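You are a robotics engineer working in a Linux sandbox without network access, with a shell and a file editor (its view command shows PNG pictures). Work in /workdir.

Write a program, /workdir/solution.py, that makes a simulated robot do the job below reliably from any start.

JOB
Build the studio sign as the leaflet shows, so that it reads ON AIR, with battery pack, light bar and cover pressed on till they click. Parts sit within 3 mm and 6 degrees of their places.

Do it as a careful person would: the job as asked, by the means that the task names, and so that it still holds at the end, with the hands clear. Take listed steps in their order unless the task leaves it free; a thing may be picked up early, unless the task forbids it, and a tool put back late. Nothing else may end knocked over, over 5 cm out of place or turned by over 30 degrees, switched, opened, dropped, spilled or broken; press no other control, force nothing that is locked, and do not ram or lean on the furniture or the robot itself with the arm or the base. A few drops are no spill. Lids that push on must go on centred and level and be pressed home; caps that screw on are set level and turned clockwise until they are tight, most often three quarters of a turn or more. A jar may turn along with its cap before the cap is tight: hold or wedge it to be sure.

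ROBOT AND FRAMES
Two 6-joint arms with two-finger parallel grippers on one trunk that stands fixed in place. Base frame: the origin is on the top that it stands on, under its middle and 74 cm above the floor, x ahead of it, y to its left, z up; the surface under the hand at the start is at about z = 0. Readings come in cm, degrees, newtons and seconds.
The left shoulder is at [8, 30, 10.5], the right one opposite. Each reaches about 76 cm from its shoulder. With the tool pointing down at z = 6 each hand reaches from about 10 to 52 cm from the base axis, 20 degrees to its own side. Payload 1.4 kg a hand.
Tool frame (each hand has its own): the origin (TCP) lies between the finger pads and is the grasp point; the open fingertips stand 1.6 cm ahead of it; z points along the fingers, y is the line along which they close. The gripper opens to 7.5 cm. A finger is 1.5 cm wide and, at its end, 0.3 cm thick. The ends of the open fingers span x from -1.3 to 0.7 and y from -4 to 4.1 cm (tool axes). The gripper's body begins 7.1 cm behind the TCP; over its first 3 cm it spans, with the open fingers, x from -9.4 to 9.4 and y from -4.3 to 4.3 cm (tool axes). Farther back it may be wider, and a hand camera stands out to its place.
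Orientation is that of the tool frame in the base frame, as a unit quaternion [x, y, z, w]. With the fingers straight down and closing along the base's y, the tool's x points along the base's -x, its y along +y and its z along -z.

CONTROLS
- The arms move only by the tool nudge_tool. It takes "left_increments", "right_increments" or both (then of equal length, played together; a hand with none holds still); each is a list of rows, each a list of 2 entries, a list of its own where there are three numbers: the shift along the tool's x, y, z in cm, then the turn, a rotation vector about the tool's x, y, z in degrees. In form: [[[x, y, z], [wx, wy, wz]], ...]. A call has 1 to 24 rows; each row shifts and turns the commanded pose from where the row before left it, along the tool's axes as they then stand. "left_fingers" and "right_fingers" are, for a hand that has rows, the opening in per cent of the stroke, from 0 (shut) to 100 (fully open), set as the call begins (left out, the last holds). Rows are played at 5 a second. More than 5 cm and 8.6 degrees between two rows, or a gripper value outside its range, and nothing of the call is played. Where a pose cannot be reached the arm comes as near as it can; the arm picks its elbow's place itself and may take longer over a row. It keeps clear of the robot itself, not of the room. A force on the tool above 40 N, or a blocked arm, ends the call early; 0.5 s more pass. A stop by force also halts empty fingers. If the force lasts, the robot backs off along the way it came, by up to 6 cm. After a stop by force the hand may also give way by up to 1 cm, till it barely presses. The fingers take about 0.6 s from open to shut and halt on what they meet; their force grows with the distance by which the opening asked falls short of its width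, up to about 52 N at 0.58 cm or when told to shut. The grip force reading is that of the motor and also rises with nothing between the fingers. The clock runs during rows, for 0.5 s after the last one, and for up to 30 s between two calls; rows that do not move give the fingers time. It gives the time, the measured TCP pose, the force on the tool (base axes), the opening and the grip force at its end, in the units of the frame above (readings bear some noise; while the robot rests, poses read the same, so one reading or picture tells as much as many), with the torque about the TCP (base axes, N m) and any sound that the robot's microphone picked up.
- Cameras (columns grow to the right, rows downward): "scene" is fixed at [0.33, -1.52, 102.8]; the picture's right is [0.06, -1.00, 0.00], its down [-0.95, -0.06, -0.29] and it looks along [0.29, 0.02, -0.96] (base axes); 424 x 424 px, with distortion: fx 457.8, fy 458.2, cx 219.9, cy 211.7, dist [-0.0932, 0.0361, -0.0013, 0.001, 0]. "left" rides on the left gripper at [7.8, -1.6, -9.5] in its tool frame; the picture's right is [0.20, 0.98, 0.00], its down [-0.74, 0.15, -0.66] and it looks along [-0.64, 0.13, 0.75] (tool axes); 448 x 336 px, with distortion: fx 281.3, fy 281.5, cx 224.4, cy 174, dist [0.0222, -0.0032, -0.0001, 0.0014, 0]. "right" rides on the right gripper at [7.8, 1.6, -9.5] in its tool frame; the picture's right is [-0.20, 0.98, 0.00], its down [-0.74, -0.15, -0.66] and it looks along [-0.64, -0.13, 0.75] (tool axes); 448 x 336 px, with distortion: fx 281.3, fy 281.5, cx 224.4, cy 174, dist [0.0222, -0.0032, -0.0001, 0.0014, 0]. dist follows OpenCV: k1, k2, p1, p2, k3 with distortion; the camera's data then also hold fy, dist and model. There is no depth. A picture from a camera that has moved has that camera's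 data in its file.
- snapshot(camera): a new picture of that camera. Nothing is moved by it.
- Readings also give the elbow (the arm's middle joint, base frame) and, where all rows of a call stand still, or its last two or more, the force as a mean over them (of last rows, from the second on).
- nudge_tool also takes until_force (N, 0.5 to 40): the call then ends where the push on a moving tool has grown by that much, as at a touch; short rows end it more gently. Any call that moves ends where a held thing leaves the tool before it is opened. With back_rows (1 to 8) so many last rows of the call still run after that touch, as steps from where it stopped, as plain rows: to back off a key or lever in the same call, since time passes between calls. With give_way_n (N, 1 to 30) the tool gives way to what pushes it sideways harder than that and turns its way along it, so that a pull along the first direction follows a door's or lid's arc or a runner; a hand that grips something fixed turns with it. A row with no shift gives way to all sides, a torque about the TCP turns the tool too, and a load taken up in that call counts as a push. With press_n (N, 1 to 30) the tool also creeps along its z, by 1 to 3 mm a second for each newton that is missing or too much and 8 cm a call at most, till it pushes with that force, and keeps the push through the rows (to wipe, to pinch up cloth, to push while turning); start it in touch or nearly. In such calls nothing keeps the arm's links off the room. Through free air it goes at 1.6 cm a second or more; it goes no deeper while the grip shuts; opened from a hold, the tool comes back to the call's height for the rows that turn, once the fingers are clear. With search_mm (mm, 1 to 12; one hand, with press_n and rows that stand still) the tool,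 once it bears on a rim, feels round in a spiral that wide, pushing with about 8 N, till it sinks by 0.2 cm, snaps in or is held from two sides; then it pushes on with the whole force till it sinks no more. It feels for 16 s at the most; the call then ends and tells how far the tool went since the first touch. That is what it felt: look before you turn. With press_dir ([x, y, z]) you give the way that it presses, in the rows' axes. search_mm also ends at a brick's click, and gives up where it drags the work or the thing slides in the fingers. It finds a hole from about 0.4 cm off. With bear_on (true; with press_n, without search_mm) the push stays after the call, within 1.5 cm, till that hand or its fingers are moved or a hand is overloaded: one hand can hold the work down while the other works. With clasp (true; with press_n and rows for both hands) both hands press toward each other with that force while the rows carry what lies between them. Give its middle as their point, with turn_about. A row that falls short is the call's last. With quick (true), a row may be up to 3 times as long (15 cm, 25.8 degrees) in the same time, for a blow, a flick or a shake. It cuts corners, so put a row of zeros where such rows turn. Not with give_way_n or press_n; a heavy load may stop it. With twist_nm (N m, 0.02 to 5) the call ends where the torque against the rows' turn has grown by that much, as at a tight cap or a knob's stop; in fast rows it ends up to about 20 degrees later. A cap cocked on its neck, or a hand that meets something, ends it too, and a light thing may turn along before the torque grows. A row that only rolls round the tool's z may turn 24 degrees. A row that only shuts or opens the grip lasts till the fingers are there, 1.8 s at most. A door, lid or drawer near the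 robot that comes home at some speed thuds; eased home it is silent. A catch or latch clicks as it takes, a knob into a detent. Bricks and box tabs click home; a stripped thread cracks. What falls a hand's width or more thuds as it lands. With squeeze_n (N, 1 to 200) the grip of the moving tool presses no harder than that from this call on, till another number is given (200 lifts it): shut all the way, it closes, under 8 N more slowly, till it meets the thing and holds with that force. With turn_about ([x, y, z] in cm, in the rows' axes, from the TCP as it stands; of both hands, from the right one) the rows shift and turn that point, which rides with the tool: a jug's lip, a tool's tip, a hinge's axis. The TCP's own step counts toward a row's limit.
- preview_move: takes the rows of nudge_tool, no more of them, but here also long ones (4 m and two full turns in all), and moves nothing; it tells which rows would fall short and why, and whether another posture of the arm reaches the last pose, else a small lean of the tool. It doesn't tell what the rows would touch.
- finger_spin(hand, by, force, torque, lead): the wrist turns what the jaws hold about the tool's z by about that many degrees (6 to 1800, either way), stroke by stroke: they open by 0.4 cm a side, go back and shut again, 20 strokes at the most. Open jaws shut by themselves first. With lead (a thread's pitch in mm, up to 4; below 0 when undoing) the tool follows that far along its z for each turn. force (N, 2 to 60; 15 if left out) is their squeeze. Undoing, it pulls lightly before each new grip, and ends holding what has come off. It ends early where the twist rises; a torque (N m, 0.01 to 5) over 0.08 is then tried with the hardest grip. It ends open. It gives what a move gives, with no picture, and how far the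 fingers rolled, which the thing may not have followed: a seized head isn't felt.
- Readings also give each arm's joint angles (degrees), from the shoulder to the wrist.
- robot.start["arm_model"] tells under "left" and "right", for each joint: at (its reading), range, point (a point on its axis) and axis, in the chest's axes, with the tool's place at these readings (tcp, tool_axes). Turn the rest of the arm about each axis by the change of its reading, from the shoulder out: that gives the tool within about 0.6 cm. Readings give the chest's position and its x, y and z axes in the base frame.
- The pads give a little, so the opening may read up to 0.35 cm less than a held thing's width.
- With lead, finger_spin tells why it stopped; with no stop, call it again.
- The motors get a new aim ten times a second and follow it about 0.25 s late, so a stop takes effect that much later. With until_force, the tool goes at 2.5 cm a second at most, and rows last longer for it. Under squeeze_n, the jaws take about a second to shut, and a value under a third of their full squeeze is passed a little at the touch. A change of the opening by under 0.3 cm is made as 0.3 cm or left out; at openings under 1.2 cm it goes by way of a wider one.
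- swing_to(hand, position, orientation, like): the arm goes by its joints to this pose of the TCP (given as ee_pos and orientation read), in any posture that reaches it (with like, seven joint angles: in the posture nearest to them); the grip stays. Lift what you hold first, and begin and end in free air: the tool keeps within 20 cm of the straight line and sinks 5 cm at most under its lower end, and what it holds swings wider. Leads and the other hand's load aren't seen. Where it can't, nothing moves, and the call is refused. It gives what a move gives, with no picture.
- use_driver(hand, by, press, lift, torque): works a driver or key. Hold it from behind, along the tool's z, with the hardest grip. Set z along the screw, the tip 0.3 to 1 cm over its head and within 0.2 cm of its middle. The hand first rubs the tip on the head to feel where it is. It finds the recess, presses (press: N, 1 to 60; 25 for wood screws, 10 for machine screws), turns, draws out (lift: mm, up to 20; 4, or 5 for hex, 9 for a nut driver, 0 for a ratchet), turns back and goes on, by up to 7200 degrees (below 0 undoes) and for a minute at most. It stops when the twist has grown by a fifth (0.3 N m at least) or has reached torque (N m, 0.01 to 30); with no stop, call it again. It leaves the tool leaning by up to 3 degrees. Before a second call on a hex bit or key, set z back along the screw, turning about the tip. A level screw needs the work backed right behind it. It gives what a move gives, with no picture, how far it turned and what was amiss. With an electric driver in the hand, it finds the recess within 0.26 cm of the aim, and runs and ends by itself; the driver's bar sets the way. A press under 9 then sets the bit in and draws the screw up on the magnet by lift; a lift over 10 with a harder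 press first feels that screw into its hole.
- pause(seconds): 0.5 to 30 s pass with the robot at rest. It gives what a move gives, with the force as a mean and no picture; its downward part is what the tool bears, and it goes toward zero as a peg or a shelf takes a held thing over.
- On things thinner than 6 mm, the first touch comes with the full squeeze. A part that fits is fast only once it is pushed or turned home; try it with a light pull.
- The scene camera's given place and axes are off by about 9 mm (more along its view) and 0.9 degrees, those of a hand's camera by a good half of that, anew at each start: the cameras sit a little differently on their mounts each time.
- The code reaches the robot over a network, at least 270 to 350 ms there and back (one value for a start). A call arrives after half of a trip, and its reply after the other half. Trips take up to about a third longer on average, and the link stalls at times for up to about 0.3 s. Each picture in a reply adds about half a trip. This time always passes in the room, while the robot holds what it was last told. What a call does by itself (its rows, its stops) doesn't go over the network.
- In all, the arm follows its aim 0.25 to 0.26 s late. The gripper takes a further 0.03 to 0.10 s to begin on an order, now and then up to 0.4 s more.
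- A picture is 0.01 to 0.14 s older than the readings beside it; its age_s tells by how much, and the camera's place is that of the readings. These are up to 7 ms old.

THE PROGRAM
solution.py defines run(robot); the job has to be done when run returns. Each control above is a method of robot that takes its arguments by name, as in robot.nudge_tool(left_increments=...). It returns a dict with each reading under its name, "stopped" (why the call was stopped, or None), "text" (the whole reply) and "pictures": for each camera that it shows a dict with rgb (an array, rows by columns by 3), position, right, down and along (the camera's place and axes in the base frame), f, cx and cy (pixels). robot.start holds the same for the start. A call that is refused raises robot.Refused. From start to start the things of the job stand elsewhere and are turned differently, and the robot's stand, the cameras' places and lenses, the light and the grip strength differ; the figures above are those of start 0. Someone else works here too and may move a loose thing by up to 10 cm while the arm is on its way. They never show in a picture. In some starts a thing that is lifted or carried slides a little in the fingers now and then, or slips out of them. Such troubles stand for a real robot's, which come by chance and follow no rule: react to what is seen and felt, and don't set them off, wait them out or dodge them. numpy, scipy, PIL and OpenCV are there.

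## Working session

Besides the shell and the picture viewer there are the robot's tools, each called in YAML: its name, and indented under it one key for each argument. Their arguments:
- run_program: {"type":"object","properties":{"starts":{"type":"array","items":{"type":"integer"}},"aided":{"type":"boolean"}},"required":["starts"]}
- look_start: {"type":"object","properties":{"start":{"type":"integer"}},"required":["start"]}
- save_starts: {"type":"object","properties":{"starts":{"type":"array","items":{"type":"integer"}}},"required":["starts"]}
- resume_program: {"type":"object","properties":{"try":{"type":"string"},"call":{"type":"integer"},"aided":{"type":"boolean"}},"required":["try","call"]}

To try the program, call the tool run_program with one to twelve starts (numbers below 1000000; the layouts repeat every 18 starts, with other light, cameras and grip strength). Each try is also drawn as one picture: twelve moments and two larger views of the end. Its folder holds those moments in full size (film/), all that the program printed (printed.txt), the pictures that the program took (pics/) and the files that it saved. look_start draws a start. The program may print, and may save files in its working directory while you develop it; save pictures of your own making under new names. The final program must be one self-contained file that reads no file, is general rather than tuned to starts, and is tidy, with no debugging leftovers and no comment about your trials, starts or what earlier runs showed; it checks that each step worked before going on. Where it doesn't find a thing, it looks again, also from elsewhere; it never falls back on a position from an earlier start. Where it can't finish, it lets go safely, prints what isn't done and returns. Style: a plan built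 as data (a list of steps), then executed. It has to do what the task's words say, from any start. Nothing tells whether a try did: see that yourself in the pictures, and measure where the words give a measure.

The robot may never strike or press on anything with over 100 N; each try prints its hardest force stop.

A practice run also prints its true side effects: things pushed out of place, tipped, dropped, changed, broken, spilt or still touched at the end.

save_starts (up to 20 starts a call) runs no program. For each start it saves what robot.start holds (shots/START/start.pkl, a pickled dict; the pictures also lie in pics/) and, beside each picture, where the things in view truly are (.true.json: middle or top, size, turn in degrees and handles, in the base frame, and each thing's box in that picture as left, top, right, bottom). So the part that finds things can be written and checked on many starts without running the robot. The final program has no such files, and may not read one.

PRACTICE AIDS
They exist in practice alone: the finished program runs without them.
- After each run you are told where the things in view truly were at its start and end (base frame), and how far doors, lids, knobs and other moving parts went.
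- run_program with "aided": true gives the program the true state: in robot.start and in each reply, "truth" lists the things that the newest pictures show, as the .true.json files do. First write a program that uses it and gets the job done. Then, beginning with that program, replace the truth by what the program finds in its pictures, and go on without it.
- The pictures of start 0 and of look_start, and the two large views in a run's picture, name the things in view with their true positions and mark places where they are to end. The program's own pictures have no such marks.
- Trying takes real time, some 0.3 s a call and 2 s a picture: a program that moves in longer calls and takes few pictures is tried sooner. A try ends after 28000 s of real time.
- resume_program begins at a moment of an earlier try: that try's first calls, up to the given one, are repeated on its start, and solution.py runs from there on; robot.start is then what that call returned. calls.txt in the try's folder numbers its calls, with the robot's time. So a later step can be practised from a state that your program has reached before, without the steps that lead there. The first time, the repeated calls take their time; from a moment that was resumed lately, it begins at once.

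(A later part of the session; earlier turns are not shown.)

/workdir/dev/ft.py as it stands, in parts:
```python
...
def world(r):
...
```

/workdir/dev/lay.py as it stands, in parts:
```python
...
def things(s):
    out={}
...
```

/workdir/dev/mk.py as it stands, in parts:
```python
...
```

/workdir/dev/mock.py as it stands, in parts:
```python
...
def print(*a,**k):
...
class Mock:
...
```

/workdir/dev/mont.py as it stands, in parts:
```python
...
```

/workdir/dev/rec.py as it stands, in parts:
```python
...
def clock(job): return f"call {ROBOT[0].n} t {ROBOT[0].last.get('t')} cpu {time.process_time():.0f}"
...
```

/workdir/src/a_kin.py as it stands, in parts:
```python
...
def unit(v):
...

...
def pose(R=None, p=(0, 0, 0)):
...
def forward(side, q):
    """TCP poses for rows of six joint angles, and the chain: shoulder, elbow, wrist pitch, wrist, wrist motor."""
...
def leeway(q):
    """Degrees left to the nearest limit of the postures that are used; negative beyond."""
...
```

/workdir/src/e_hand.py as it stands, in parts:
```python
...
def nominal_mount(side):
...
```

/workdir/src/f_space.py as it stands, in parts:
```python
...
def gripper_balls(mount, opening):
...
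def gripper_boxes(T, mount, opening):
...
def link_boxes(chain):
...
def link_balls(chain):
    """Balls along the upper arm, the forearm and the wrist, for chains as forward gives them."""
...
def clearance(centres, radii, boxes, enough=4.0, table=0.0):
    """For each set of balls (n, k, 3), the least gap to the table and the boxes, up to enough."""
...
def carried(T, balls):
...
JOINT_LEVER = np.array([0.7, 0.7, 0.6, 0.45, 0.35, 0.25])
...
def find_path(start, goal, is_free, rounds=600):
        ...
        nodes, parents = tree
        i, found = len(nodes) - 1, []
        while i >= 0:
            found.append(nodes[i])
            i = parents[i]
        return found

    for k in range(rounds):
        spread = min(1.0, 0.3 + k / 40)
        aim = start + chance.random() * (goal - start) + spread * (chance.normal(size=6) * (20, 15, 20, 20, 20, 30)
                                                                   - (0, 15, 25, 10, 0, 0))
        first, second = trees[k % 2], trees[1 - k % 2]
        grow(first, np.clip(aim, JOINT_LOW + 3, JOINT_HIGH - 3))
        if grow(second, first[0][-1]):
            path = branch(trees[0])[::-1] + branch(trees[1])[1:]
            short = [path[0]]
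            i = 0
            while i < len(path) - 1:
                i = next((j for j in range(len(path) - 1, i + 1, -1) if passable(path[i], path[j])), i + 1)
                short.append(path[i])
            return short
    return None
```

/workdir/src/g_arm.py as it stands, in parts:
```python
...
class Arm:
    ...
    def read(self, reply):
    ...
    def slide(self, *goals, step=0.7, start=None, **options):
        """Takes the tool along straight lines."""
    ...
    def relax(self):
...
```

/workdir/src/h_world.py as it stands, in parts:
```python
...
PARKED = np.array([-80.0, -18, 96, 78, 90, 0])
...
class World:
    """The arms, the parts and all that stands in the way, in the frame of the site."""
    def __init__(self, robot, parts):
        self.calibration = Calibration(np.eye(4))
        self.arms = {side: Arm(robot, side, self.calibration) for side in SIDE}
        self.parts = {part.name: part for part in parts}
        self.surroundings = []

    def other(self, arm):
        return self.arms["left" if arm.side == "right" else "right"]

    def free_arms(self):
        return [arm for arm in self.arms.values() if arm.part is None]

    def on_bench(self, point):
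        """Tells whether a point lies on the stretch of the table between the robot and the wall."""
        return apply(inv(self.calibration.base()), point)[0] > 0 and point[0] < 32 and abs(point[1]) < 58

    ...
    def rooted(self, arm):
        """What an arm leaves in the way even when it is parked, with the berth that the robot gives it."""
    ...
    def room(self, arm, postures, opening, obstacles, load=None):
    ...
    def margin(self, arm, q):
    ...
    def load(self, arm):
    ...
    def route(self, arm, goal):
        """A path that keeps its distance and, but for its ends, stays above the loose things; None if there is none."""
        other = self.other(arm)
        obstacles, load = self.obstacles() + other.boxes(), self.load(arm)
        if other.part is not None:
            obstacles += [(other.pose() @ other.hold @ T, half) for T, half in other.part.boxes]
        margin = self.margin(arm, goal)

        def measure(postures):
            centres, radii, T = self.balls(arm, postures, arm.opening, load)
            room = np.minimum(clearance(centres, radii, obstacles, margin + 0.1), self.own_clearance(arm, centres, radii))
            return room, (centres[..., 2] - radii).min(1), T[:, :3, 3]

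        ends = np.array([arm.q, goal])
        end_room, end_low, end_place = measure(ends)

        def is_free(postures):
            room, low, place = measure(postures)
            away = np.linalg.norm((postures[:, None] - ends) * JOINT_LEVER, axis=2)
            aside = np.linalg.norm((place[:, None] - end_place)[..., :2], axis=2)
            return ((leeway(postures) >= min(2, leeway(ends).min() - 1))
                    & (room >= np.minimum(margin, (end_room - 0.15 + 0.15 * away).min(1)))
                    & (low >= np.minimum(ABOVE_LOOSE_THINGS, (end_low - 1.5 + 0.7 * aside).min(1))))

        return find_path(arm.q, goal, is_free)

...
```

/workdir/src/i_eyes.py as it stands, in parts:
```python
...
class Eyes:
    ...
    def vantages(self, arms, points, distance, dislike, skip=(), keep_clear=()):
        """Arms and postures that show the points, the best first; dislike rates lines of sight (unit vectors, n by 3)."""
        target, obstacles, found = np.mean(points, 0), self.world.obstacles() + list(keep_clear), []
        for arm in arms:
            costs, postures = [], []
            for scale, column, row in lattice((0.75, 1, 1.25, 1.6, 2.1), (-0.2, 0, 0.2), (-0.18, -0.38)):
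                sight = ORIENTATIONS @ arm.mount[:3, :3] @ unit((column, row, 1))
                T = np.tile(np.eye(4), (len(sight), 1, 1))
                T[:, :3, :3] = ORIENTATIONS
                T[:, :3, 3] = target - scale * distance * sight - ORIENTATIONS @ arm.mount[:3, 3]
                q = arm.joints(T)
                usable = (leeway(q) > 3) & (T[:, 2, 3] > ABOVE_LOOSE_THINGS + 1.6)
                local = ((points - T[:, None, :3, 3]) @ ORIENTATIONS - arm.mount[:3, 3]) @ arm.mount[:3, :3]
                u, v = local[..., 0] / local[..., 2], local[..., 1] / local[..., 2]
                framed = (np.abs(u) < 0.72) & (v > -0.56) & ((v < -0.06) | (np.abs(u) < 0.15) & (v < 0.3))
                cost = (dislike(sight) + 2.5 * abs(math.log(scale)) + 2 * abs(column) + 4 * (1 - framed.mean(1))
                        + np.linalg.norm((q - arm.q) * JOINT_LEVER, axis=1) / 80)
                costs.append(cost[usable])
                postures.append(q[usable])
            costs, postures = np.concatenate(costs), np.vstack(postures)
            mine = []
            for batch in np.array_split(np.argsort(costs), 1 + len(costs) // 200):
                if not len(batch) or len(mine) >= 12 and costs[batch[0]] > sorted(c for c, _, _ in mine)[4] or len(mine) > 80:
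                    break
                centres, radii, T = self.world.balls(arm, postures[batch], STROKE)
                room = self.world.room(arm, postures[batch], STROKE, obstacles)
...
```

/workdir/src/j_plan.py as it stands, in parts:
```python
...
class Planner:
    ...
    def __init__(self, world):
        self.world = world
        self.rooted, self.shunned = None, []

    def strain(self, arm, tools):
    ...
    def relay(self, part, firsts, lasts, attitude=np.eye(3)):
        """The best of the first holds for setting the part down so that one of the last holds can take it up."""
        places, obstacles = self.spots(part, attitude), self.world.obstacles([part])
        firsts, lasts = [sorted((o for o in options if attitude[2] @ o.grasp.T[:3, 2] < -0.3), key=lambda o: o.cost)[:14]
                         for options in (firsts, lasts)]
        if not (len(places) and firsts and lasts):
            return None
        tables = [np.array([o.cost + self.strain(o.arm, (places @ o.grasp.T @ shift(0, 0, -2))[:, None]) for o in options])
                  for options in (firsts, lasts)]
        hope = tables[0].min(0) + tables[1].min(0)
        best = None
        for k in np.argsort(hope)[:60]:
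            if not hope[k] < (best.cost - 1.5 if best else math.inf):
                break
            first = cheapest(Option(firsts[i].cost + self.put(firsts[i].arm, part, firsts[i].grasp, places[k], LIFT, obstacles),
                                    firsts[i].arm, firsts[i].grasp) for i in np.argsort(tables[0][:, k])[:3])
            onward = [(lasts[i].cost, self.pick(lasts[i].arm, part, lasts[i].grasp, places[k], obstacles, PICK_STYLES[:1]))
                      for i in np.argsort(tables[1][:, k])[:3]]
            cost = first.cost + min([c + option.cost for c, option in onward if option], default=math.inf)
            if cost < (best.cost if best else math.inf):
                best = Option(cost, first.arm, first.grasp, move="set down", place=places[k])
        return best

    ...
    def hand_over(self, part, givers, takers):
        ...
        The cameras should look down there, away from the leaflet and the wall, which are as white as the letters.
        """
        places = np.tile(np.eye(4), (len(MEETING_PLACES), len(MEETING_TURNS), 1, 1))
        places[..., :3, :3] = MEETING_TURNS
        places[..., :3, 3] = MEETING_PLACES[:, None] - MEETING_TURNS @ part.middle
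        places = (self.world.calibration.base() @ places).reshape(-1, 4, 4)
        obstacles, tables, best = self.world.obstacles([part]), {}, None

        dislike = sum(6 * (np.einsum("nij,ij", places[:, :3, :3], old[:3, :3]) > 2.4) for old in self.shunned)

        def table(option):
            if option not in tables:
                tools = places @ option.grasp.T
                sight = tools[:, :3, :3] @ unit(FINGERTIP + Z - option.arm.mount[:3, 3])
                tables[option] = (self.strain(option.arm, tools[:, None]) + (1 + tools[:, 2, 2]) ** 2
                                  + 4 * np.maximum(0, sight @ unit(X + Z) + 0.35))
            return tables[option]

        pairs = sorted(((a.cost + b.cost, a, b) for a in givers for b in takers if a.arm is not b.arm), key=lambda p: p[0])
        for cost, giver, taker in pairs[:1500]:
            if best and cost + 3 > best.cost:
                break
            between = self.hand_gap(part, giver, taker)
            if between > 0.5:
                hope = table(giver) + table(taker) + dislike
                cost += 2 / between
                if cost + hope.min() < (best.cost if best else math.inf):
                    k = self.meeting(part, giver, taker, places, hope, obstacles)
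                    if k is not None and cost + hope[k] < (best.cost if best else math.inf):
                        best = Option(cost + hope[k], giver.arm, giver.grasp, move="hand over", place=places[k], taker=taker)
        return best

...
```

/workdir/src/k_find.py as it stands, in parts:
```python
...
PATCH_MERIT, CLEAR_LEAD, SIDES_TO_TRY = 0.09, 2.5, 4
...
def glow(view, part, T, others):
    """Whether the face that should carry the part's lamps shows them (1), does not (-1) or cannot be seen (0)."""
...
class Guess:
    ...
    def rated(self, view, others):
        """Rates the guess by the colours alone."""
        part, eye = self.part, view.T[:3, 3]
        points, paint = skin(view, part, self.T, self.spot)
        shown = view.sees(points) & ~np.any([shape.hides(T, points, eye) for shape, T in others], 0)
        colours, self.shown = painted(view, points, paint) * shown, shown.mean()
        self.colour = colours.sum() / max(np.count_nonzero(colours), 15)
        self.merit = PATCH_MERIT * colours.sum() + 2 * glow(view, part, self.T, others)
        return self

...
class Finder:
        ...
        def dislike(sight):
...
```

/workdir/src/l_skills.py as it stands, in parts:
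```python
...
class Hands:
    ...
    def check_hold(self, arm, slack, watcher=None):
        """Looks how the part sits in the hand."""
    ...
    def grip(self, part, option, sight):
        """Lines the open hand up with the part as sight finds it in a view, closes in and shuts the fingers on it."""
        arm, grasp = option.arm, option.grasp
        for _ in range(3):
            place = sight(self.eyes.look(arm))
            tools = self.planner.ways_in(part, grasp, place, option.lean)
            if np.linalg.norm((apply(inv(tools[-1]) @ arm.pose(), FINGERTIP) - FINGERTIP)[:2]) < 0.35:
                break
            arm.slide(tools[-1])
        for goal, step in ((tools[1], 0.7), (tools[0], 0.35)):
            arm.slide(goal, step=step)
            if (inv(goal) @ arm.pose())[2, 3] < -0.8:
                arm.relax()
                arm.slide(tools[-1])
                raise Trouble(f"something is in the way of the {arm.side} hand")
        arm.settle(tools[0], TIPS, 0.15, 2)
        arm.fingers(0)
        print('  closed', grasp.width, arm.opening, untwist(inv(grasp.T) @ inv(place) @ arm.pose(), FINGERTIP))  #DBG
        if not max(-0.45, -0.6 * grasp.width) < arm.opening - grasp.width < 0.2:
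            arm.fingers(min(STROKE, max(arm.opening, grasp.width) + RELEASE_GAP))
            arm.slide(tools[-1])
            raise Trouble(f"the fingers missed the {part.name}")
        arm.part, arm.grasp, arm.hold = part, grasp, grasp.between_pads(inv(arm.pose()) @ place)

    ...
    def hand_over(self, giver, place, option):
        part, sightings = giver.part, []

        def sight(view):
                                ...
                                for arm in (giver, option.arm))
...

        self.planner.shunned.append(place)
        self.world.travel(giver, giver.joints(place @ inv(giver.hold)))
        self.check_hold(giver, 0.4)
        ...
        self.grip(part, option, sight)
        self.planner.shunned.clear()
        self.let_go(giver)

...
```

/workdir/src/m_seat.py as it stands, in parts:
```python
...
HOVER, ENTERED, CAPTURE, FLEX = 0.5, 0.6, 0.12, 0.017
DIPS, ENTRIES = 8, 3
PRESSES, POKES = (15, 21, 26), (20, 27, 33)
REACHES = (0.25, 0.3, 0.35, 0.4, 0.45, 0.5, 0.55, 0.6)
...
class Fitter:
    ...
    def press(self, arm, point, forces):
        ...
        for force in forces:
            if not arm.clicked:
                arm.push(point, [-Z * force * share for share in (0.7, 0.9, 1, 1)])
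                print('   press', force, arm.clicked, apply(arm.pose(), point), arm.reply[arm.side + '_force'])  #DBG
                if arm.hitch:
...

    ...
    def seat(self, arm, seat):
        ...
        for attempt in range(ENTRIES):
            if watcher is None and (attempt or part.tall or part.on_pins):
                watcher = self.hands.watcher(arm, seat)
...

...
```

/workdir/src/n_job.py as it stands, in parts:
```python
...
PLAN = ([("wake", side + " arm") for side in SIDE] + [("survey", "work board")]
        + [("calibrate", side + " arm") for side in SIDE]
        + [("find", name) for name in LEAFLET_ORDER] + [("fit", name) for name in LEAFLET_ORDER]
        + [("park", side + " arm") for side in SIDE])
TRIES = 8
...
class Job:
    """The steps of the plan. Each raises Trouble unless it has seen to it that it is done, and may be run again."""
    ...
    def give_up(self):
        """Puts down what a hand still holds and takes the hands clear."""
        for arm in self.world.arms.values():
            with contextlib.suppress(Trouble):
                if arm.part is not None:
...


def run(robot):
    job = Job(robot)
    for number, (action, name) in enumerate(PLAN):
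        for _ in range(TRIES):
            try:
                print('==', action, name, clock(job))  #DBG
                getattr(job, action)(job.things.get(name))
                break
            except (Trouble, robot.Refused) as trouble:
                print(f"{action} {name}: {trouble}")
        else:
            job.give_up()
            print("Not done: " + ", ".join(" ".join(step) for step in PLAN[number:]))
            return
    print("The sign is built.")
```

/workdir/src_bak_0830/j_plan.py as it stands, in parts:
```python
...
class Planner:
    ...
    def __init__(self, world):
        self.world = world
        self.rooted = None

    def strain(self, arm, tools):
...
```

View /workdir/v/m.png

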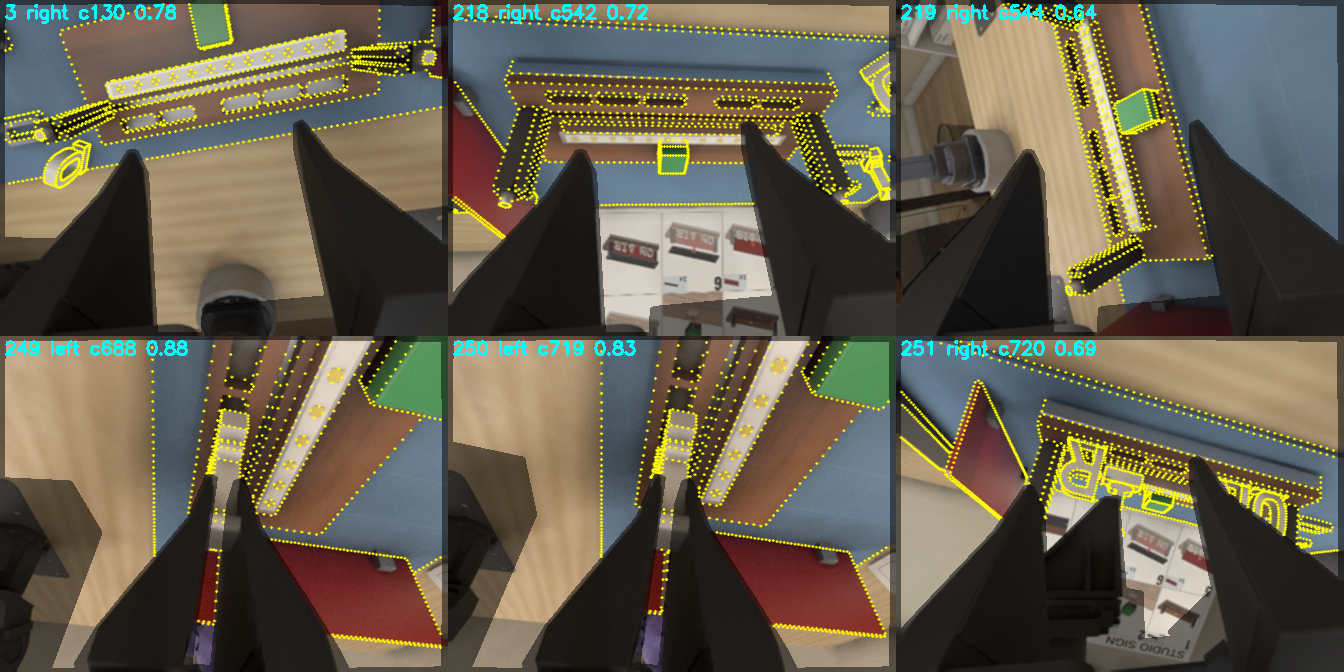

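```bash
cd /workdir && export OMP_NUM_THREADS=1 OPENBLAS_NUM_THREADS=1; grep -h "would meet\|out of reach" runs/*/log.txt | sed 's/.*(row [0-9]*: //' | cut -c1-60 | sed 's/short by.*//' | sort | uniq -c; cat > /tmp/t.py <<'E'
exec(open("/workdir/dev/common.py").read())
def st(side,q,op=7.5):
    T,ch=forward(side,np.array(q,float));return T,ch
for q in ([69.838, 33.876, 68.045, 34.569, 64.968, 110.737],[75.334, 35.706, 68.124, 31.256, 65.587, 112.251]):
    T,ch=st('right',q);TL,chL=st('left',PARKED)
    hand=carried(T,gripper_balls(nominal_mount('right'),7.5));l,r=link_balls(ch)
    B=np.vstack([hand,np.column_stack([l,r])])
    boxes=gripper_boxes(TL,nominal_mount('left'),7.5)+link_boxes(chL)
    print('tcp',T[:3,3],'z',T[:3,2],'x',T[:3,0]);print(ch);print(chL)
    for k,b in enumerate(boxes):
        g=clearance(B[:,None,:3],np.zeros(1),[b],30,-99)-B[:,3]
        print(k,'%.1f'%g.min(),g.argmin(),len(B),B[g.argmin()])
E
python3 /tmp/t.py
```

```text
      2 TROUBLE a straight move is out of reach
      1 dict_keys(['stopped', 'text', 't', 'left_ee_pos', 'left_orie
      2 joint 6 at its end (1 is at the shoulder); 
     11 the arm would meet the other arm; 
      1 v033 fit light bar: the right arm was stopped on its way: ou
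      1 v063 fit light bar: the right arm was stopped on its way: ou
      1 v093 fit light bar: the right arm was stopped on its way: ou
      1 v123 fit light bar: the right arm was stopped on its way: ou
      1 v153 fit light bar: the right arm was stopped on its way: ou
      1 v183 fit light bar: the right arm was stopped on its way: ou
      1 v213 fit light bar: the right arm was stopped on its way: ou
tcp [15.65 27.52 19.27] z [-0.18  0.73 -0.66] x [-0.8   0.28  0.53]
[[  6.69 -28.12  10.5 ]
 [ 11.76 -14.31  32.42]
 [ 20.45   9.36  33.23]
 [ 22.21  14.14  27.86]
 [ 23.46  17.54  31.3 ]]
[[ 6.35 31.97 10.5 ]
 [ 4.93 23.94 35.61]
 [ 8.88 46.31 46.57]
 [ 9.4  49.27 39.81]
 [10.19 53.77 41.84]]
0 17.9 3 126 [17.27 31.14 20.64  0.15]
1 20.1 114 126 [11.76 23.46 31.41  2.6 ]
2 13.9 114 126 [11.76 23.46 31.41  2.6 ]
3 10.4 7 126 [17.4  30.83 20.94  0.17]
4 19.5 3 126 [17.27 31.14 20.64  0.15]
5 18.6 3 126 [17.27 31.14 20.64  0.15]
6 18.3 3 126 [17.27 31.14 20.64  0.15]
7 2.4 51 126 [12.81 26.27 16.46  0.15]
8 -0.3 114 126 [11.76 23.46 31.41  2.6 ]
9 -0.8 114 126 [11.76 23.46 31.41  2.6 ]
10 19.8 114 126 [11.76 23.46 31.41  2.6 ]
11 20.4 114 126 [11.76 23.46 31.41  2.6 ]
tcp [10.58 29.31 18.31] z [-0.24  0.73 -0.64] x [-0.82  0.21  0.54]
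[[  6.51 -28.07  10.5 ]
 [ 10.41 -13.16  31.94]
 [ 16.79  11.24  31.91]
 [ 18.12  16.3   26.67]
 [ 19.01  19.72  30.2 ]]
[[ 6.35 31.97 10.5 ]
 [ 4.93 23.94 35.61]
 [ 8.88 46.31 46.57]
 [ 9.4  49.27 39.81]
 [10.19 53.77 41.84]]
0 16.5 3 126 [11.95 33.01 19.73  0.15]
1 19.0 3 126 [11.95 33.01 19.73  0.15]
2 12.5 12 126 [12.28 32.37 20.37  0.21]
3 7.8 42 126 [14.12 29.78 23.12  0.78]
4 17.7 3 126 [11.95 33.01 19.73  0.15]
5 17.3 3 126 [11.95 33.01 19.73  0.15]
6 17.2 3 126 [11.95 33.01 19.73  0.15]
7 -0.8 48 126 [ 8.75 27.67 14.88  0.15]
8 -5.2 114 126 [ 7.05 24.79 30.4   2.6 ]
9 -2.4 114 126 [ 7.05 24.79 30.4   2.6 ]
10 19.6 42 126 [14.12 29.78 23.12  0.78]
11 20.1 114 126 [ 7.05 24.79 30.4   2.6 ]
```

```bash
cd /workdir && export OMP_NUM_THREADS=1 OPENBLAS_NUM_THREADS=1; cat > dev/ed.py <<'E'
def sub(f,a,b):
    s=open('/workdir/src/'+f).read(); assert s.count(a)==1,(f,a,s.count(a)); open('/workdir/src/'+f,'w').write(s.replace(a,b))
E
python3 - <<'E'
exec(open('/workdir/dev/ed.py').read())
sub('k_find.py','''        self.colour = colours.sum() / max(np.count_nonzero(colours), 15)
        self.merit = PATCH_MERIT * colours.sum() + 2 * glow(view, part, self.T, others)
''','''        lit = glow(view, part, self.T, others)
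        self.colour = 1 if lit > 0.8 else colours.sum() / max(np.count_nonzero(colours), 15)
        self.merit = PATCH_MERIT * colours.sum() + 2 * lit
''')
sub('h_world.py','''        self.surroundings = []

''','''        self.surroundings = []
        self.fancy, self.chance = np.zeros(3), np.random.default_rng(0)

    def think_again(self, failures):
        """After a failure other directions come into favour, so that the same thing is not simply tried again."""
        self.fancy = min(failures, 3) * unit(self.chance.normal(size=3))

    def disfavour(self, directions):
        return np.linalg.norm(self.fancy) - directions @ self.fancy

''')
sub('h_world.py','''        obstacles, load = self.obstacles() + other.boxes(), self.load(arm)
''','''        obstacles, load = self.obstacles() + other.boxes(), self.load(arm)
        if self.room(arm, goal[None], arm.opening, self.obstacles() + other.boxes()[7:], load)[0] < -0.3:
            return None
''')
sub('i_eyes.py','''        target, obstacles, found = np.mean(points, 0), self.world.obstacles() + list(keep_clear), []
        for arm in arms:
            costs, postures = [], []
''','''        target, found = np.mean(points, 0), []
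        for arm in arms:
            obstacles = self.world.obstacles() + self.world.rooted(self.world.other(arm)) + list(keep_clear)
            costs, postures = [], []
''')
sub('i_eyes.py','''                cost = (dislike(sight) + 2.5 * abs(math.log(scale)) + 2 * abs(column) + 4 * (1 - framed.mean(1))
                        + np.linalg.norm((q - arm.q) * JOINT_LEVER, axis=1) / 80)
''','''                cost = (dislike(sight) + 2.5 * abs(math.log(scale)) + 2 * abs(column) + 4 * (1 - framed.mean(1))
                        + np.linalg.norm((q - arm.q) * JOINT_LEVER, axis=1) / 80 + self.world.disfavour(sight) / 2)
''')
sub('j_plan.py',"        self.rooted, self.shunned = None, []\n","        self.rooted = None\n")
sub('j_plan.py','''        dislike = sum(6 * (np.einsum("nij,ij", places[:, :3, :3], old[:3, :3]) > 2.4) for old in self.shunned)

''','')
sub('j_plan.py',"hope = table(giver) + table(taker) + dislike","hope = table(giver) + table(taker) + self.world.disfavour(places[:, :3, 0])")
sub('j_plan.py',"hope = tables[0].min(0) + tables[1].min(0)\n","hope = tables[0].min(0) + tables[1].min(0) + self.world.disfavour(places[:, :3, 0]) / 2\n")
sub('l_skills.py',"        self.planner.shunned.append(place)\n","")
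sub('l_skills.py',"        self.planner.shunned.clear()\n","")
sub('l_skills.py','''        if not max(-0.45, -0.6 * grasp.width) < arm.opening - grasp.width < 0.2:
''','''        if not max(-0.45, -0.6 * grasp.width) < arm.opening - grasp.width < 0.2:
            grasp.cost += 1.5
''')
sub('l_skills.py','''                arm.relax()
                arm.slide(tools[-1])
''','''                grasp.cost += 1.5
                arm.relax()
                arm.slide(tools[-1])
''')
sub('m_seat.py','''        if not arm.clicked:
            self.hands.check_hold(arm, 0.25, watcher)
''','''        if not (arm.clicked or part.tall):
            self.hands.check_hold(arm, 0.25, watcher)
''')
sub('m_seat.py',"(attempt or part.tall or part.on_pins)","(attempt or part.face is Y or part.on_pins)")
s=open('/workdir/src/n_job.py').read()
i=s.index('def run(robot)')
s=s[:i]+'''def run(robot):
    job = Job(robot)
    for number, (action, name) in enumerate(PLAN):
        for failures in range(TRIES[action]):
            job.world.think_again(failures)
            try:
                print('==', action, name, clock(job))  #DBG
                getattr(job, action)(job.things.get(name))
                break
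            except Exception as trouble:
                print(f"{action} {name}: {trouble}")
                if not isinstance(trouble, Trouble): print(traceback.format_exc())  #DBG
        else:
            if action != "find":
                job.give_up()
                print("Not done: " + ", ".join(" ".join(step) for step in PLAN[number:]))
                return
    print("The sign is built.")
'''
s=s.replace("TRIES = 8\n",'TRIES = {"wake": 5, "survey": 5, "calibrate": 4, "find": 2, "fit": 12, "park": 4}\n').replace("contextlib.suppress(Trouble)","contextlib.suppress(Exception)")
open('/workdir/src/n_job.py','w').write(s)
E
sed -i 's/^TRIES=2/TRIES["fit"]=3/' dev/mock.py
(python3 dev/mock.py 0 1 2 3 4 5 6 7 8 > /tmp/m1.txt 2>&1 &) ; python3 dev/mock.py 9 10 11 12 13 14 15 16 17 > /tmp/m2.txt 2>&1; sleep 20; cat /tmp/m1.txt /tmp/m2.txt
```

```text
start 0 t 642 calls 209 pics 52 cpu 22 |pac rsea3 s2 |bar lhan14 lhan12 s6 |O lsea3 s2 |N lsea3 s1 |R lset9 lset8 rsea3 s2 |I lhan15 lhan7 s1 |A lhan15 lhan7 s1 |pan rsea4 s3 |cov rsea3 s2 
start 1 t 557 calls 187 pics 50 cpu 30 |pac rsea2 s1 |bar lsea8 s6 |O lsea3 s2 |N lset22 lset14 lhan11 lhan9 s2 |R lhan10 lhan8 s2 |I lsea3 s2 |A lsea3 s2 |pan rsea4 s3 |cov rsea3 s2 
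start 2 t 595 calls 201 pics 52 cpu 27 |pac rsea3 s2 |bar lhan14 lhan12 s6 |O lset10 lset8 lsea3 s2 |N lsea2 s1 |R lset9 lset8 rsea3 s2 |I lhan9 lhan7 s1 |A lsea3 s2 |pan rsea4 s3 |cov rsea3 s2 
start 3 t 565 calls 183 pics 50 cpu 25 |pac rsea2 s1 |bar lhan14 lhan12 s6 |O lsea3 s2 |N lsea5 s1 |R lhan18 lhan10 s2 |I lhan9 lhan7 s1 |A lsea3 s2 |pan rsea4 s3 |cov rsea3 s2 
start 4 t 630 calls 212 pics 54 cpu 44 |pac rsea2 s1 |bar rhan14 rhan12 s6 |O lhan16 lhan10 s3 |N lset10 lset8 lsea3 s2 |R rset9 rset8 rsea3 s2 |I lsea5 s3 |A lset8 lset7 rsea2 s2 |pan rsea4 s3 |cov rsea4 s2 
start 5 t 540 calls 176 pics 46 cpu 32 |pac lsea3 s2 |bar rsea8 s6 |O rsea4 s3 |N lsea5 s2 |R lset9 lset8 rsea3 s2 |I lsea4 s2 |A lsea4 s2 |pan rsea4 s3 |cov rsea3 s2 
start 6 t 570 calls 185 pics 48 cpu 22 |pac rsea3 s1 |bar lhan15 lhan12 s6 |O rsea4 s3 |N rsea3 s2 |R rsea4 s2 |I rsea4 s2 |A rset9 rset8 rsea3 s2 |pan rsea14 s11 |cov rsea5 s3 
start 7 t 698 calls 230 pics 54 cpu 42 |pac rsea3 s2 |bar lhan14 lhan12 s6 |O lsea4 s2 |N rset9 rset8 lsea3 s1 |R lset9 lset8 rsea3 s2 |I lsea3 s2 |A lhan24 lhan13 rhan8 s2 |pan rsea4 s3 |cov rsea3 s2 
start 8 t 631 calls 210 pics 52 cpu 31 |pac rsea3 s1 |bar rhan18 rhan15 s9 |O rsea5 s3 |N lsea4 s3 |R lset10 lset8 rsea3 s2 |I rset10 rset9 rsea3 s2 |A lset9 lset8 rsea3 s2 |pan rsea14 s11 |cov rsea5 s3 
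start 9 t 564 calls 186 pics 50 cpu 23 |pac rsea2 s1 |bar lhan13 lhan11 s6 |O lsea3 s2 |N lsea2 s1 |R lhan16 lhan7 s2 |I lsea3 s2 |A lhan15 lhan7 s1 |pan rsea4 s3 |cov rsea3 s2 
start 10 t 609 calls 207 pics 53 cpu 65 |pac rsea3 s2 |bar lhan13 lhan11 s6 |O lsea4 s2 |N lsea2 s1 |R rset10 rset8 rsea3 s2 |I lsea8 s6 |A lhan12 lhan10 
   !fit letter A: no free way for the right arm
 |A lhan10 
   !fit letter A: no free way for the right arm
 |A lset12 lhan11 lhan9 s1 |pan rsea4 s3 |cov rsea3 s2 
start 11 t 621 calls 201 pics 50 cpu 30 |pac rsea2 s1 |bar rhan16 rhan15 s9 |O rset10 rset9 rsea4 s3 |N lsea4 s3 |R rsea4 s2 |I rset10 rset9 rsea3 s2 |A rsea3 s2 |pan rsea14 s11 |cov rsea5 s3 
start 12 t 654 calls 213 pics 52 cpu 25 |pac rset9 rset7 lsea2 s1 |bar lhan14 lhan12 s6 |O lsea3 s2 |N lhan16 lhan8 s2 |R lset10 lset8 rsea3 s2 |I lsea3 s2 |A lsea4 s2 |pan lsea5 s3 |cov rsea3 s2 
start 13 t 513 calls 166 pics 46 cpu 26 |pac |bar rhan14 rhan12 s6 |O lsea3 s2 |N lsea3 s1 |R lset9 lset8 rsea3 s2 |I lsea3 s2 |A lsea4 s2 |pan rsea4 s3 |cov rsea3 s2 
start 14 t 244 calls 77 pics 24 cpu 29 |pac rsea2 s1 |bar lhan13 lhan12 s6 |O rhan11 rhan8 s2 
   !fit letter O: no free way for the right arm
 |O 
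   !fit letter O: no free way for the right arm
 |O 
   !fit letter O: no free way for the right arm
 
   !Not done: fit letter O, fit letter N, fit letter R, fit letter I, fit letter A, fit red panel, fit cover, park left arm, park right arm

start 15 t 581 calls 193 pics 52 cpu 51 |pac rsea2 s1 |bar rhan14 rhan12 s6 |O lsea3 s2 |N lhan16 lhan9 s2 |R lset9 lset8 rsea3 s2 |I lsea3 s2 |A lhan9 lhan7 s1 |pan rsea4 s2 |cov rsea3 s2 
start 16 t 478 calls 165 pics 46 cpu 31 |pac rsea2 s1 |bar rhan13 rhan11 s6 |O lset10 lset8 lsea3 s2 |N lset9 lset8 lsea3 s1 |R |I lsea3 s2 |A lsea4 s2 |pan rsea4 s3 |cov rsea3 s2 
start 17 t 570 calls 190 pics 50 cpu 77 |pac rsea2 s1 |bar lhan13 lhan11 s6 |O lsea4 s2 |N lset9 lset8 lsea3 s1 |R lset10 lset8 rsea3 s2 |I lsea4 s2 |A lsea3 s2 
   !fit letter A: no free way for the right arm
 |A 
   !fit letter A: no free way for the right arm
 |A |pan rsea4 s2 |cov rsea3 s2 
```

```bash
cd /workdir && export OMP_NUM_THREADS=1 OPENBLAS_NUM_THREADS=1; cat > /tmp/t.py <<'E'
import sys
args=sys.argv[1:];sys.argv=sys.argv[:1]
src=open('/workdir/dev/mock.py').read().split("if __name__")[0];exec(src)
_route=World.route
def route(s,arm,goal):
    p=_route(s,arm,goal)
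    if p is None:
        o=s.other(arm);ob=s.obstacles()
        _print('FAIL',arm.side,'q',arm.q.round(0),'goal',goal.round(0),'other',o.q.round(0),'held',arm.part and arm.part.name,o.part and o.part.name,'margin %.2f'%s.margin(arm,goal),
          'room world',s.room(arm,np.array([arm.q,goal]),arm.opening,ob,s.load(arm)),'other',s.room(arm,np.array([arm.q,goal]),arm.opening,o.boxes(),s.load(arm)),'leeway',leeway(np.array([arm.q,goal])),'tcp',arm.pose()[:3,3],o.pose()[:3,3],[f.name for f in traceback.extract_stack()][-7:-1])
    return p
World.route=route
for n in args:
    n=int(n);RNG=np.random.default_rng(n);M=Mock(n%18);TRUTH.clear();LINE.clear();run(M);_print(n,' '.join(LINE))
E
(python3 /tmp/t.py 14 17 > /tmp/m1.txt 2>&1 &) ; python3 /tmp/t.py 10 > /tmp/m2.txt 2>&1; sleep 45; cat /tmp/m1.txt /tmp/m2.txt
```

```text
FAIL right q [103. -38. 142.  46. 139.  88.] goal [-80. -18.  96.  78.  90.   0.] other [ 67.  23.  79.  78.  90. -23.] held None None margin 1.51 room world [3.68 5.27] other [3.24 5.27] leeway [ 7.58 10.  ] tcp [-19.91   2.12  12.25] [-10.13   8.85  11.57] ['locate', 'close_view', 'go_to_see', 'way', 'travel', 'way']
FAIL right q [103. -38. 142.  46. 139.  88.] goal [-80. -18.  96.  78.  90.   0.] other [ 67.  23.  79.  78.  90. -23.] held None None margin 1.51 room world [3.68 5.27] other [3.24 5.27] leeway [ 7.58 10.  ] tcp [-19.91   2.12  12.25] [-10.13   8.85  11.57] ['locate', 'close_view', 'go_to_see', 'way', 'travel', 'way']
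FAIL right q [103. -38. 142.  46. 139.  88.] goal [-80. -18.  96.  78.  90.   0.] other [ 67.  23.  79.  78.  90. -23.] held None None margin 1.51 room world [3.68 5.27] other [3.24 5.27] leeway [ 7.58 10.  ] tcp [-19.91   2.12  12.25] [-10.13   8.85  11.57] ['locate', 'close_view', 'go_to_see', 'way', 'travel', 'way']
14 |pac rsea2 s1 |bar lhan13 lhan12 s6 |O rhan11 rhan8 s2 
   !fit letter O: no free way for the right arm
 |O 
   !fit letter O: no free way for the right arm
 |O 
   !fit letter O: no free way for the right arm
 
   !Not done: fit letter O, fit letter N, fit letter R, fit letter I, fit letter A, fit red panel, fit cover, park left arm, park right arm

FAIL right q [-80. -18.  96.  78.  90.   0.] goal [103. -38. 142.  46. 139.  88.] other [ 67.  23.  82.  75.  90. -23.] held None letter O margin 1.66 room world [5.27 3.68] other [5.27 2.72] leeway [10.    7.58] tcp [-20.63 -42.97  22.83] [-10.12   8.85  10.4 ] ['fit', '_rec_seat', 'seat', 'watcher', 'go_to_see', 'way']
FAIL right q [-80. -18.  96.  78.  90.   0.] goal [102. -37. 135.  63. 136. 113.] other [ 67.  17.  89.  60.  84. -22.] held None letter N margin 1.63 room world [5.27 2.35] other [5.27 2.1 ] leeway [10.    4.84] tcp [-20.63 -42.97  22.83] [-10.13   5.1   10.35] ['fit', '_rec_seat', 'seat', 'watcher', 'go_to_see', 'way']
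FAIL right q [-80. -18.  96.  78.  90.   0.] goal [111. -31. 135.  82. 132.  98.] other [ 70.  25.  82.  45.  80. -18.] held None letter I margin 1.58 room world [5.27 2.93] other [5.27 2.93] leeway [10.    6.35] tcp [-20.63 -42.97  22.83] [-10.13  -4.67  10.3 ] ['fit', '_rec_seat', 'seat', 'watcher', 'go_to_see', 'way']
FAIL right q [-80. -18.  96.  78.  90.   0.] goal [110. -36. 136.  71. 131.  76.] other [ 70.  25.  82.  45.  80. -18.] held None letter I margin 1.59 room world [5.27 4.8 ] other [5.27 2.55] leeway [10.  10.9] tcp [-20.63 -42.97  22.83] [-10.13  -4.67  10.3 ] ['fit', '_rec_seat', 'seat', 'watcher', 'go_to_see', 'way']
FAIL right q [-80. -18.  96.  78.  90.   0.] goal [ 86. -35. 110.  83. 105.  80.] other [ 70.  25.  82.  45.  80. -18.] held None letter I margin 1.57 room world [5.27 6.  ] other [5.27 2.09] leeway [10.    4.73] tcp [-20.63 -42.97  22.83] [-10.13  -4.67  10.3 ] ['fit', '_rec_seat', 'seat', 'watcher', 'go_to_see', 'way']
FAIL right q [-19. -12. 124.  85.  58.  90.] goal [100. -38. 130.  83. 132.  83.] other [ 70.  30.  70.  65.  85. -19.] held None letter A margin 1.45 room world [2.15 3.29] other [4.49 2.41] leeway [3.3  4.67] tcp [ -5.3  -14.55  14.17] [-10.13  -0.9   10.35] ['fit', '_rec_seat', 'seat', 'watcher', 'go_to_see', 'way']
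FAIL right q [105. -29. 133.  62. 134.  91.] goal [-80. -18.  96.  78.  90.   0.] other [ 70.  28.  71.  67.  85. -20.] held None None margin 1.48 room world [3.02 5.27] other [3.07 5.27] leeway [17.07 10.  ] tcp [-21.37   0.27  11.83] [-10.13   0.4   11.74] ['locate', 'close_view', 'go_to_see', 'way', 'travel', 'way']
FAIL right q [105. -29. 133.  62. 134.  91.] goal [-80. -18.  96.  78.  90.   0.] other [ 70.  28.  71.  67.  85. -20.] held None None margin 1.48 room world [3.02 5.27] other [3.07 5.27] leeway [17.07 10.  ] tcp [-21.37   0.27  11.83] [-10.13   0.4   11.74] ['locate', 'close_view', 'go_to_see', 'way', 'travel', 'way']
17 |pac rsea2 s1 |bar lhan13 lhan11 s6 |O lsea4 s2 |N lset9 lset8 lsea3 s1 |R lset10 lset8 rsea3 s2 |I lsea4 s2 |A lsea3 s2 
   !fit letter A: no free way for the right arm
 |A 
   !fit letter A: no free way for the right arm
 |A |pan rsea4 s2 |cov rsea3 s2 
   !The sign is built.

FAIL right q [-80. -18.  96.  78.  90.  -0.] goal [ 83. -44. 147.  32. 127.  67.] other [ 61.  28.  74.  78.  90. -29.] held None letter O margin 1.69 room world [5.27 3.68] other [5.27 2.72] leeway [10.    3.32] tcp [-25.63 -42.97  22.83] [-10.12   8.85  10.4 ] ['fit', '_rec_seat', 'seat', 'watcher', 'go_to_see', 'way']
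FAIL right q [-80. -18.  96.  78.  90.  -0.] goal [ 81. -43. 139.  48. 126.  88.] other [ 60.  22.  82.  63.  83. -29.] held None letter N margin 1.66 room world [5.27 2.37] other [5.27 2.1 ] leeway [10.   10.56] tcp [-25.63 -42.97  22.83] [-10.12   5.1   10.35] ['fit', '_rec_seat', 'seat', 'watcher', 'go_to_see', 'way']
FAIL right q [-80. -18.  96.  78.  90.  -0.] goal [ 90. -26. 126.  82. 136. 114.] other [ 66.  48.  40.  78.  84. -23.] held None letter I margin 1.58 room world [5.27 3.22] other [5.27 2.84] leeway [10.   4.5] tcp [-25.63 -42.97  22.83] [-10.12  -4.7   10.35] ['fit', '_rec_seat', 'seat', 'watcher', 'go_to_see', 'way']
FAIL right q [-80. -18.  96.  78.  90.  -0.] goal [ 86. -44. 134.  73. 133.  86.] other [ 66.  48.  40.  78.  84. -23.] held None letter I margin 1.59 room world [5.27 5.45] other [5.27 3.44] leeway [10.    4.25] tcp [-25.63 -42.97  22.83] [-10.12  -4.7   10.35] ['fit', '_rec_seat', 'seat', 'watcher', 'go_to_see', 'way']
FAIL right q [-80. -18.  96.  78.  90.  -0.] goal [ 91. -23. 124.  78. 136.  68.] other [ 66.  48.  40.  78.  84. -23.] held None letter I margin 1.56 room world [5.27 2.14] other [5.27 2.9 ] leeway [10.   10.14] tcp [-25.63 -42.97  22.83] [-10.12  -4.7   10.35] ['fit', '_rec_seat', 'seat', 'watcher', 'go_to_see', 'way']
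FAIL right q [-80. -18.  96.  78.  90.  -0.] goal [ 75. -40. 116.  83. 107.  84.] other [ 66.  48.  40.  78.  84. -23.] held None letter I margin 1.57 room world [5.27 6.  ] other [5.27 3.43] leeway [10.    3.51] tcp [-25.63 -42.97  22.83] [-10.12  -4.7   10.35] ['fit', '_rec_seat', 'seat', 'watcher', 'go_to_see', 'way']
FAIL right q [-80. -18.  96.  78.  90.  -0.] goal [ 81.   9.  85.  75. 139. -71.] other [28.  7. 94. 57. 55. 81.] held None letter A margin 1.61 room world [5.27 2.81] other [5.27 0.99] leeway [10.   12.73] tcp [-25.63 -42.97  22.83] [-3.26 10.26 20.45] ['fit', 'bring', 'hand_over', 'open_at', 'travel', 'way']
FAIL right q [-80. -18.  96.  78.  90.  -0.] goal [ 81.   9.  85.  75. 139. -71.] other [28.  7. 94. 57. 55. 81.] held None letter A margin 1.61 room world [5.27 2.81] other [5.27 0.99] leeway [10.   12.73] tcp [-25.63 -42.97  22.83] [-3.26 10.26 20.45] ['fit', 'bring', 'hand_over', 'open_at', 'travel', 'way']
10 |pac rsea3 s2 |bar lhan13 lhan11 s6 |O lsea4 s2 |N lsea2 s1 |R rset10 rset8 rsea3 s2 |I lsea8 s6 |A lhan12 lhan10 
   !fit letter A: no free way for the right arm
 |A lhan10 
   !fit letter A: no free way for the right arm
 |A lset12 lhan11 lhan9 s1 |pan rsea4 s3 |cov rsea3 s2 
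   !The sign is built.
```

```bash
cd /workdir && export OMP_NUM_THREADS=1 OPENBLAS_NUM_THREADS=1; python3 - <<'E'
exec(open('/workdir/dev/ed.py').read())
sub('f_space.py','''        spread = min(1.0, 0.3 + k / 40)
        aim = start + chance.random() * (goal - start) + spread * (chance.normal(size=6) * (20, 15, 20, 20, 20, 30)
                                                                   - (0, 15, 25, 10, 0, 0))
        first, second = trees[k % 2], trees[1 - k % 2]
''','''        first, second = trees[k % 2], trees[1 - k % 2]
        stray = min(1.0, 0.3 + k / 40) * (chance.normal(size=6) * (20, 15, 20, 20, 20, 30) - (0, 15, 25, 10, 0, 0))
        if k > 30 and k % 3 == 0:
            first, second = sorted(trees, key=lambda tree: len(tree[0]))
            aim = first[0][chance.integers(len(first[0]))] + stray * chance.random()
        else:
            aim = start + chance.random() * (goal - start) + stray * (1 + (k > 200))
''')
E
(python3 /tmp/t.py 14 17 > /tmp/m1.txt 2>&1 &) ; python3 /tmp/t.py 10 > /tmp/m2.txt 2>&1; sleep 45; cat /tmp/m1.txt /tmp/m2.txt | cut -c1-330
```

```text
FAIL right q [103. -38. 142.  46. 139.  88.] goal [-80. -18.  96.  78.  90.   0.] other [ 67.  23.  79.  78.  90. -23.] held None None margin 1.51 room world [3.68 5.27] other [3.24 5.27] leeway [ 7.58 10.  ] tcp [-19.91   2.12  12.25] [-10.13   8.85  11.57] ['locate', 'close_view', 'go_to_see', 'way', 'travel', 'way']
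FAIL right q [103. -38. 142.  46. 139.  88.] goal [-80. -18.  96.  78.  90.   0.] other [ 67.  23.  79.  78.  90. -23.] held None None margin 1.51 room world [3.68 5.27] other [3.24 5.27] leeway [ 7.58 10.  ] tcp [-19.91   2.12  12.25] [-10.13   8.85  11.57] ['locate', 'close_view', 'go_to_see', 'way', 'travel', 'way']
FAIL right q [103. -38. 142.  46. 139.  88.] goal [-80. -18.  96.  78.  90.   0.] other [ 67.  23.  79.  78.  90. -23.] held None None margin 1.51 room world [3.68 5.27] other [3.24 5.27] leeway [ 7.58 10.  ] tcp [-19.91   2.12  12.25] [-10.13   8.85  11.57] ['locate', 'close_view', 'go_to_see', 'way', 'travel', 'way']
14 |pac rsea2 s1 |bar lhan13 lhan12 s6 |O rhan11 rhan8 s2 
   !fit letter O: no free way for the right arm
 |O 
   !fit letter O: no free way for the right arm
 |O 
   !fit letter O: no free way for the right arm
 
   !Not done: fit letter O, fit letter N, fit letter R, fit letter I, fit letter A, fit red panel, fit cover, park left arm, park right arm

FAIL right q [-80. -18.  96.  78.  90.   0.] goal [103. -38. 142.  46. 139.  88.] other [ 67.  23.  82.  75.  90. -23.] held None letter O margin 1.66 room world [5.27 3.68] other [5.27 2.72] leeway [10.    7.58] tcp [-20.63 -42.97  22.83] [-10.13   8.85  10.4 ] ['fit', '_rec_seat', 'seat', 'watcher', 'go_to_see', 'way']
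FAIL right q [ 81. -47. 129.  63.  98.  43.] goal [-80. -18.  96.  78.  90.   0.] other [ 67.  23.  79.  78.  90. -23.] held None None margin 1.50 room world [6.   5.27] other [4.9  5.27] leeway [ 4.53 10.  ] tcp [-22.19  -3.7   16.09] [-10.13   8.85  11.57] ['locate', 'close_view', 'go_to_see', 'way', 'travel', 'way']
FAIL right q [ 81. -47. 129.  63.  98.  43.] goal [-80. -18.  96.  78.  90.   0.] other [ 67.  23.  79.  78.  90. -23.] held None None margin 1.50 room world [6.   5.27] other [4.9  5.27] leeway [ 4.53 10.  ] tcp [-22.19  -3.7   16.09] [-10.13   8.85  11.57] ['locate', 'close_view', 'go_to_see', 'way', 'travel', 'way']
FAIL right q [ 81. -47. 129.  63.  98.  43.] goal [-80. -18.  96.  78.  90.   0.] other [ 67.  23.  79.  78.  90. -23.] held None None margin 1.50 room world [6.   5.27] other [4.9  5.27] leeway [ 4.53 10.  ] tcp [-22.19  -3.7   16.09] [-10.13   8.85  11.57] ['locate', 'close_view', 'go_to_see', 'way', 'travel', 'way']
17 |pac rsea2 s1 |bar lhan13 lhan11 s6 |O lsea4 s2 
   !fit letter O: no free way for the right arm
 |O 
   !fit letter O: no free way for the right arm
 |O 
   !fit letter O: no free way for the right arm
 
   !Not done: fit letter O, fit letter N, fit letter R, fit letter I, fit letter A, fit red panel, fit cover, park left arm, park right arm

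FAIL right q [-80. -18.  96.  78.  90.  -0.] goal [ 90. -26. 126.  82. 136. 114.] other [ 66.  48.  40.  78.  84. -23.] held None letter I margin 1.58 room world [5.27 3.22] other [5.27 2.84] leeway [10.   4.5] tcp [-25.63 -42.97  22.83] [-10.12  -4.7   10.35] ['fit', '_rec_seat', 'seat', 'watcher', 'go_to_see', 'way']
FAIL right q [-80. -18.  96.  78.  90.  -0.] goal [ 86. -44. 134.  73. 133.  86.] other [ 66.  48.  40.  78.  84. -23.] held None letter I margin 1.59 room world [5.27 5.45] other [5.27 3.44] leeway [10.    4.25] tcp [-25.63 -42.97  22.83] [-10.12  -4.7   10.35] ['fit', '_rec_seat', 'seat', 'watcher', 'go_to_see', 'way']
FAIL right q [-80. -18.  96.  78.  90.  -0.] goal [ 91. -23. 124.  78. 136.  68.] other [ 66.  48.  40.  78.  84. -23.] held None letter I margin 1.56 room world [5.27 2.14] other [5.27 2.9 ] leeway [10.   10.14] tcp [-25.63 -42.97  22.83] [-10.12  -4.7   10.35] ['fit', '_rec_seat', 'seat', 'watcher', 'go_to_see', 'way']
FAIL right q [-80. -18.  96.  78.  90.  -0.] goal [ 75. -40. 116.  83. 107.  84.] other [ 66.  48.  40.  78.  84. -23.] held None letter I margin 1.57 room world [5.27 6.  ] other [5.27 3.43] leeway [10.    3.51] tcp [-25.63 -42.97  22.83] [-10.12  -4.7   10.35] ['fit', '_rec_seat', 'seat', 'watcher', 'go_to_see', 'way']
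10 |pac rsea3 s2 |bar lhan13 lhan11 s6 |O lsea4 s2 |N lsea2 s1 |R rset10 rset8 rsea3 s2 |I lsea8 s6 |A lhan12 lhan10 rset8 rsea2 s1 |pan rsea4 s3 |cov rsea3 s2 
   !The sign is built.
```

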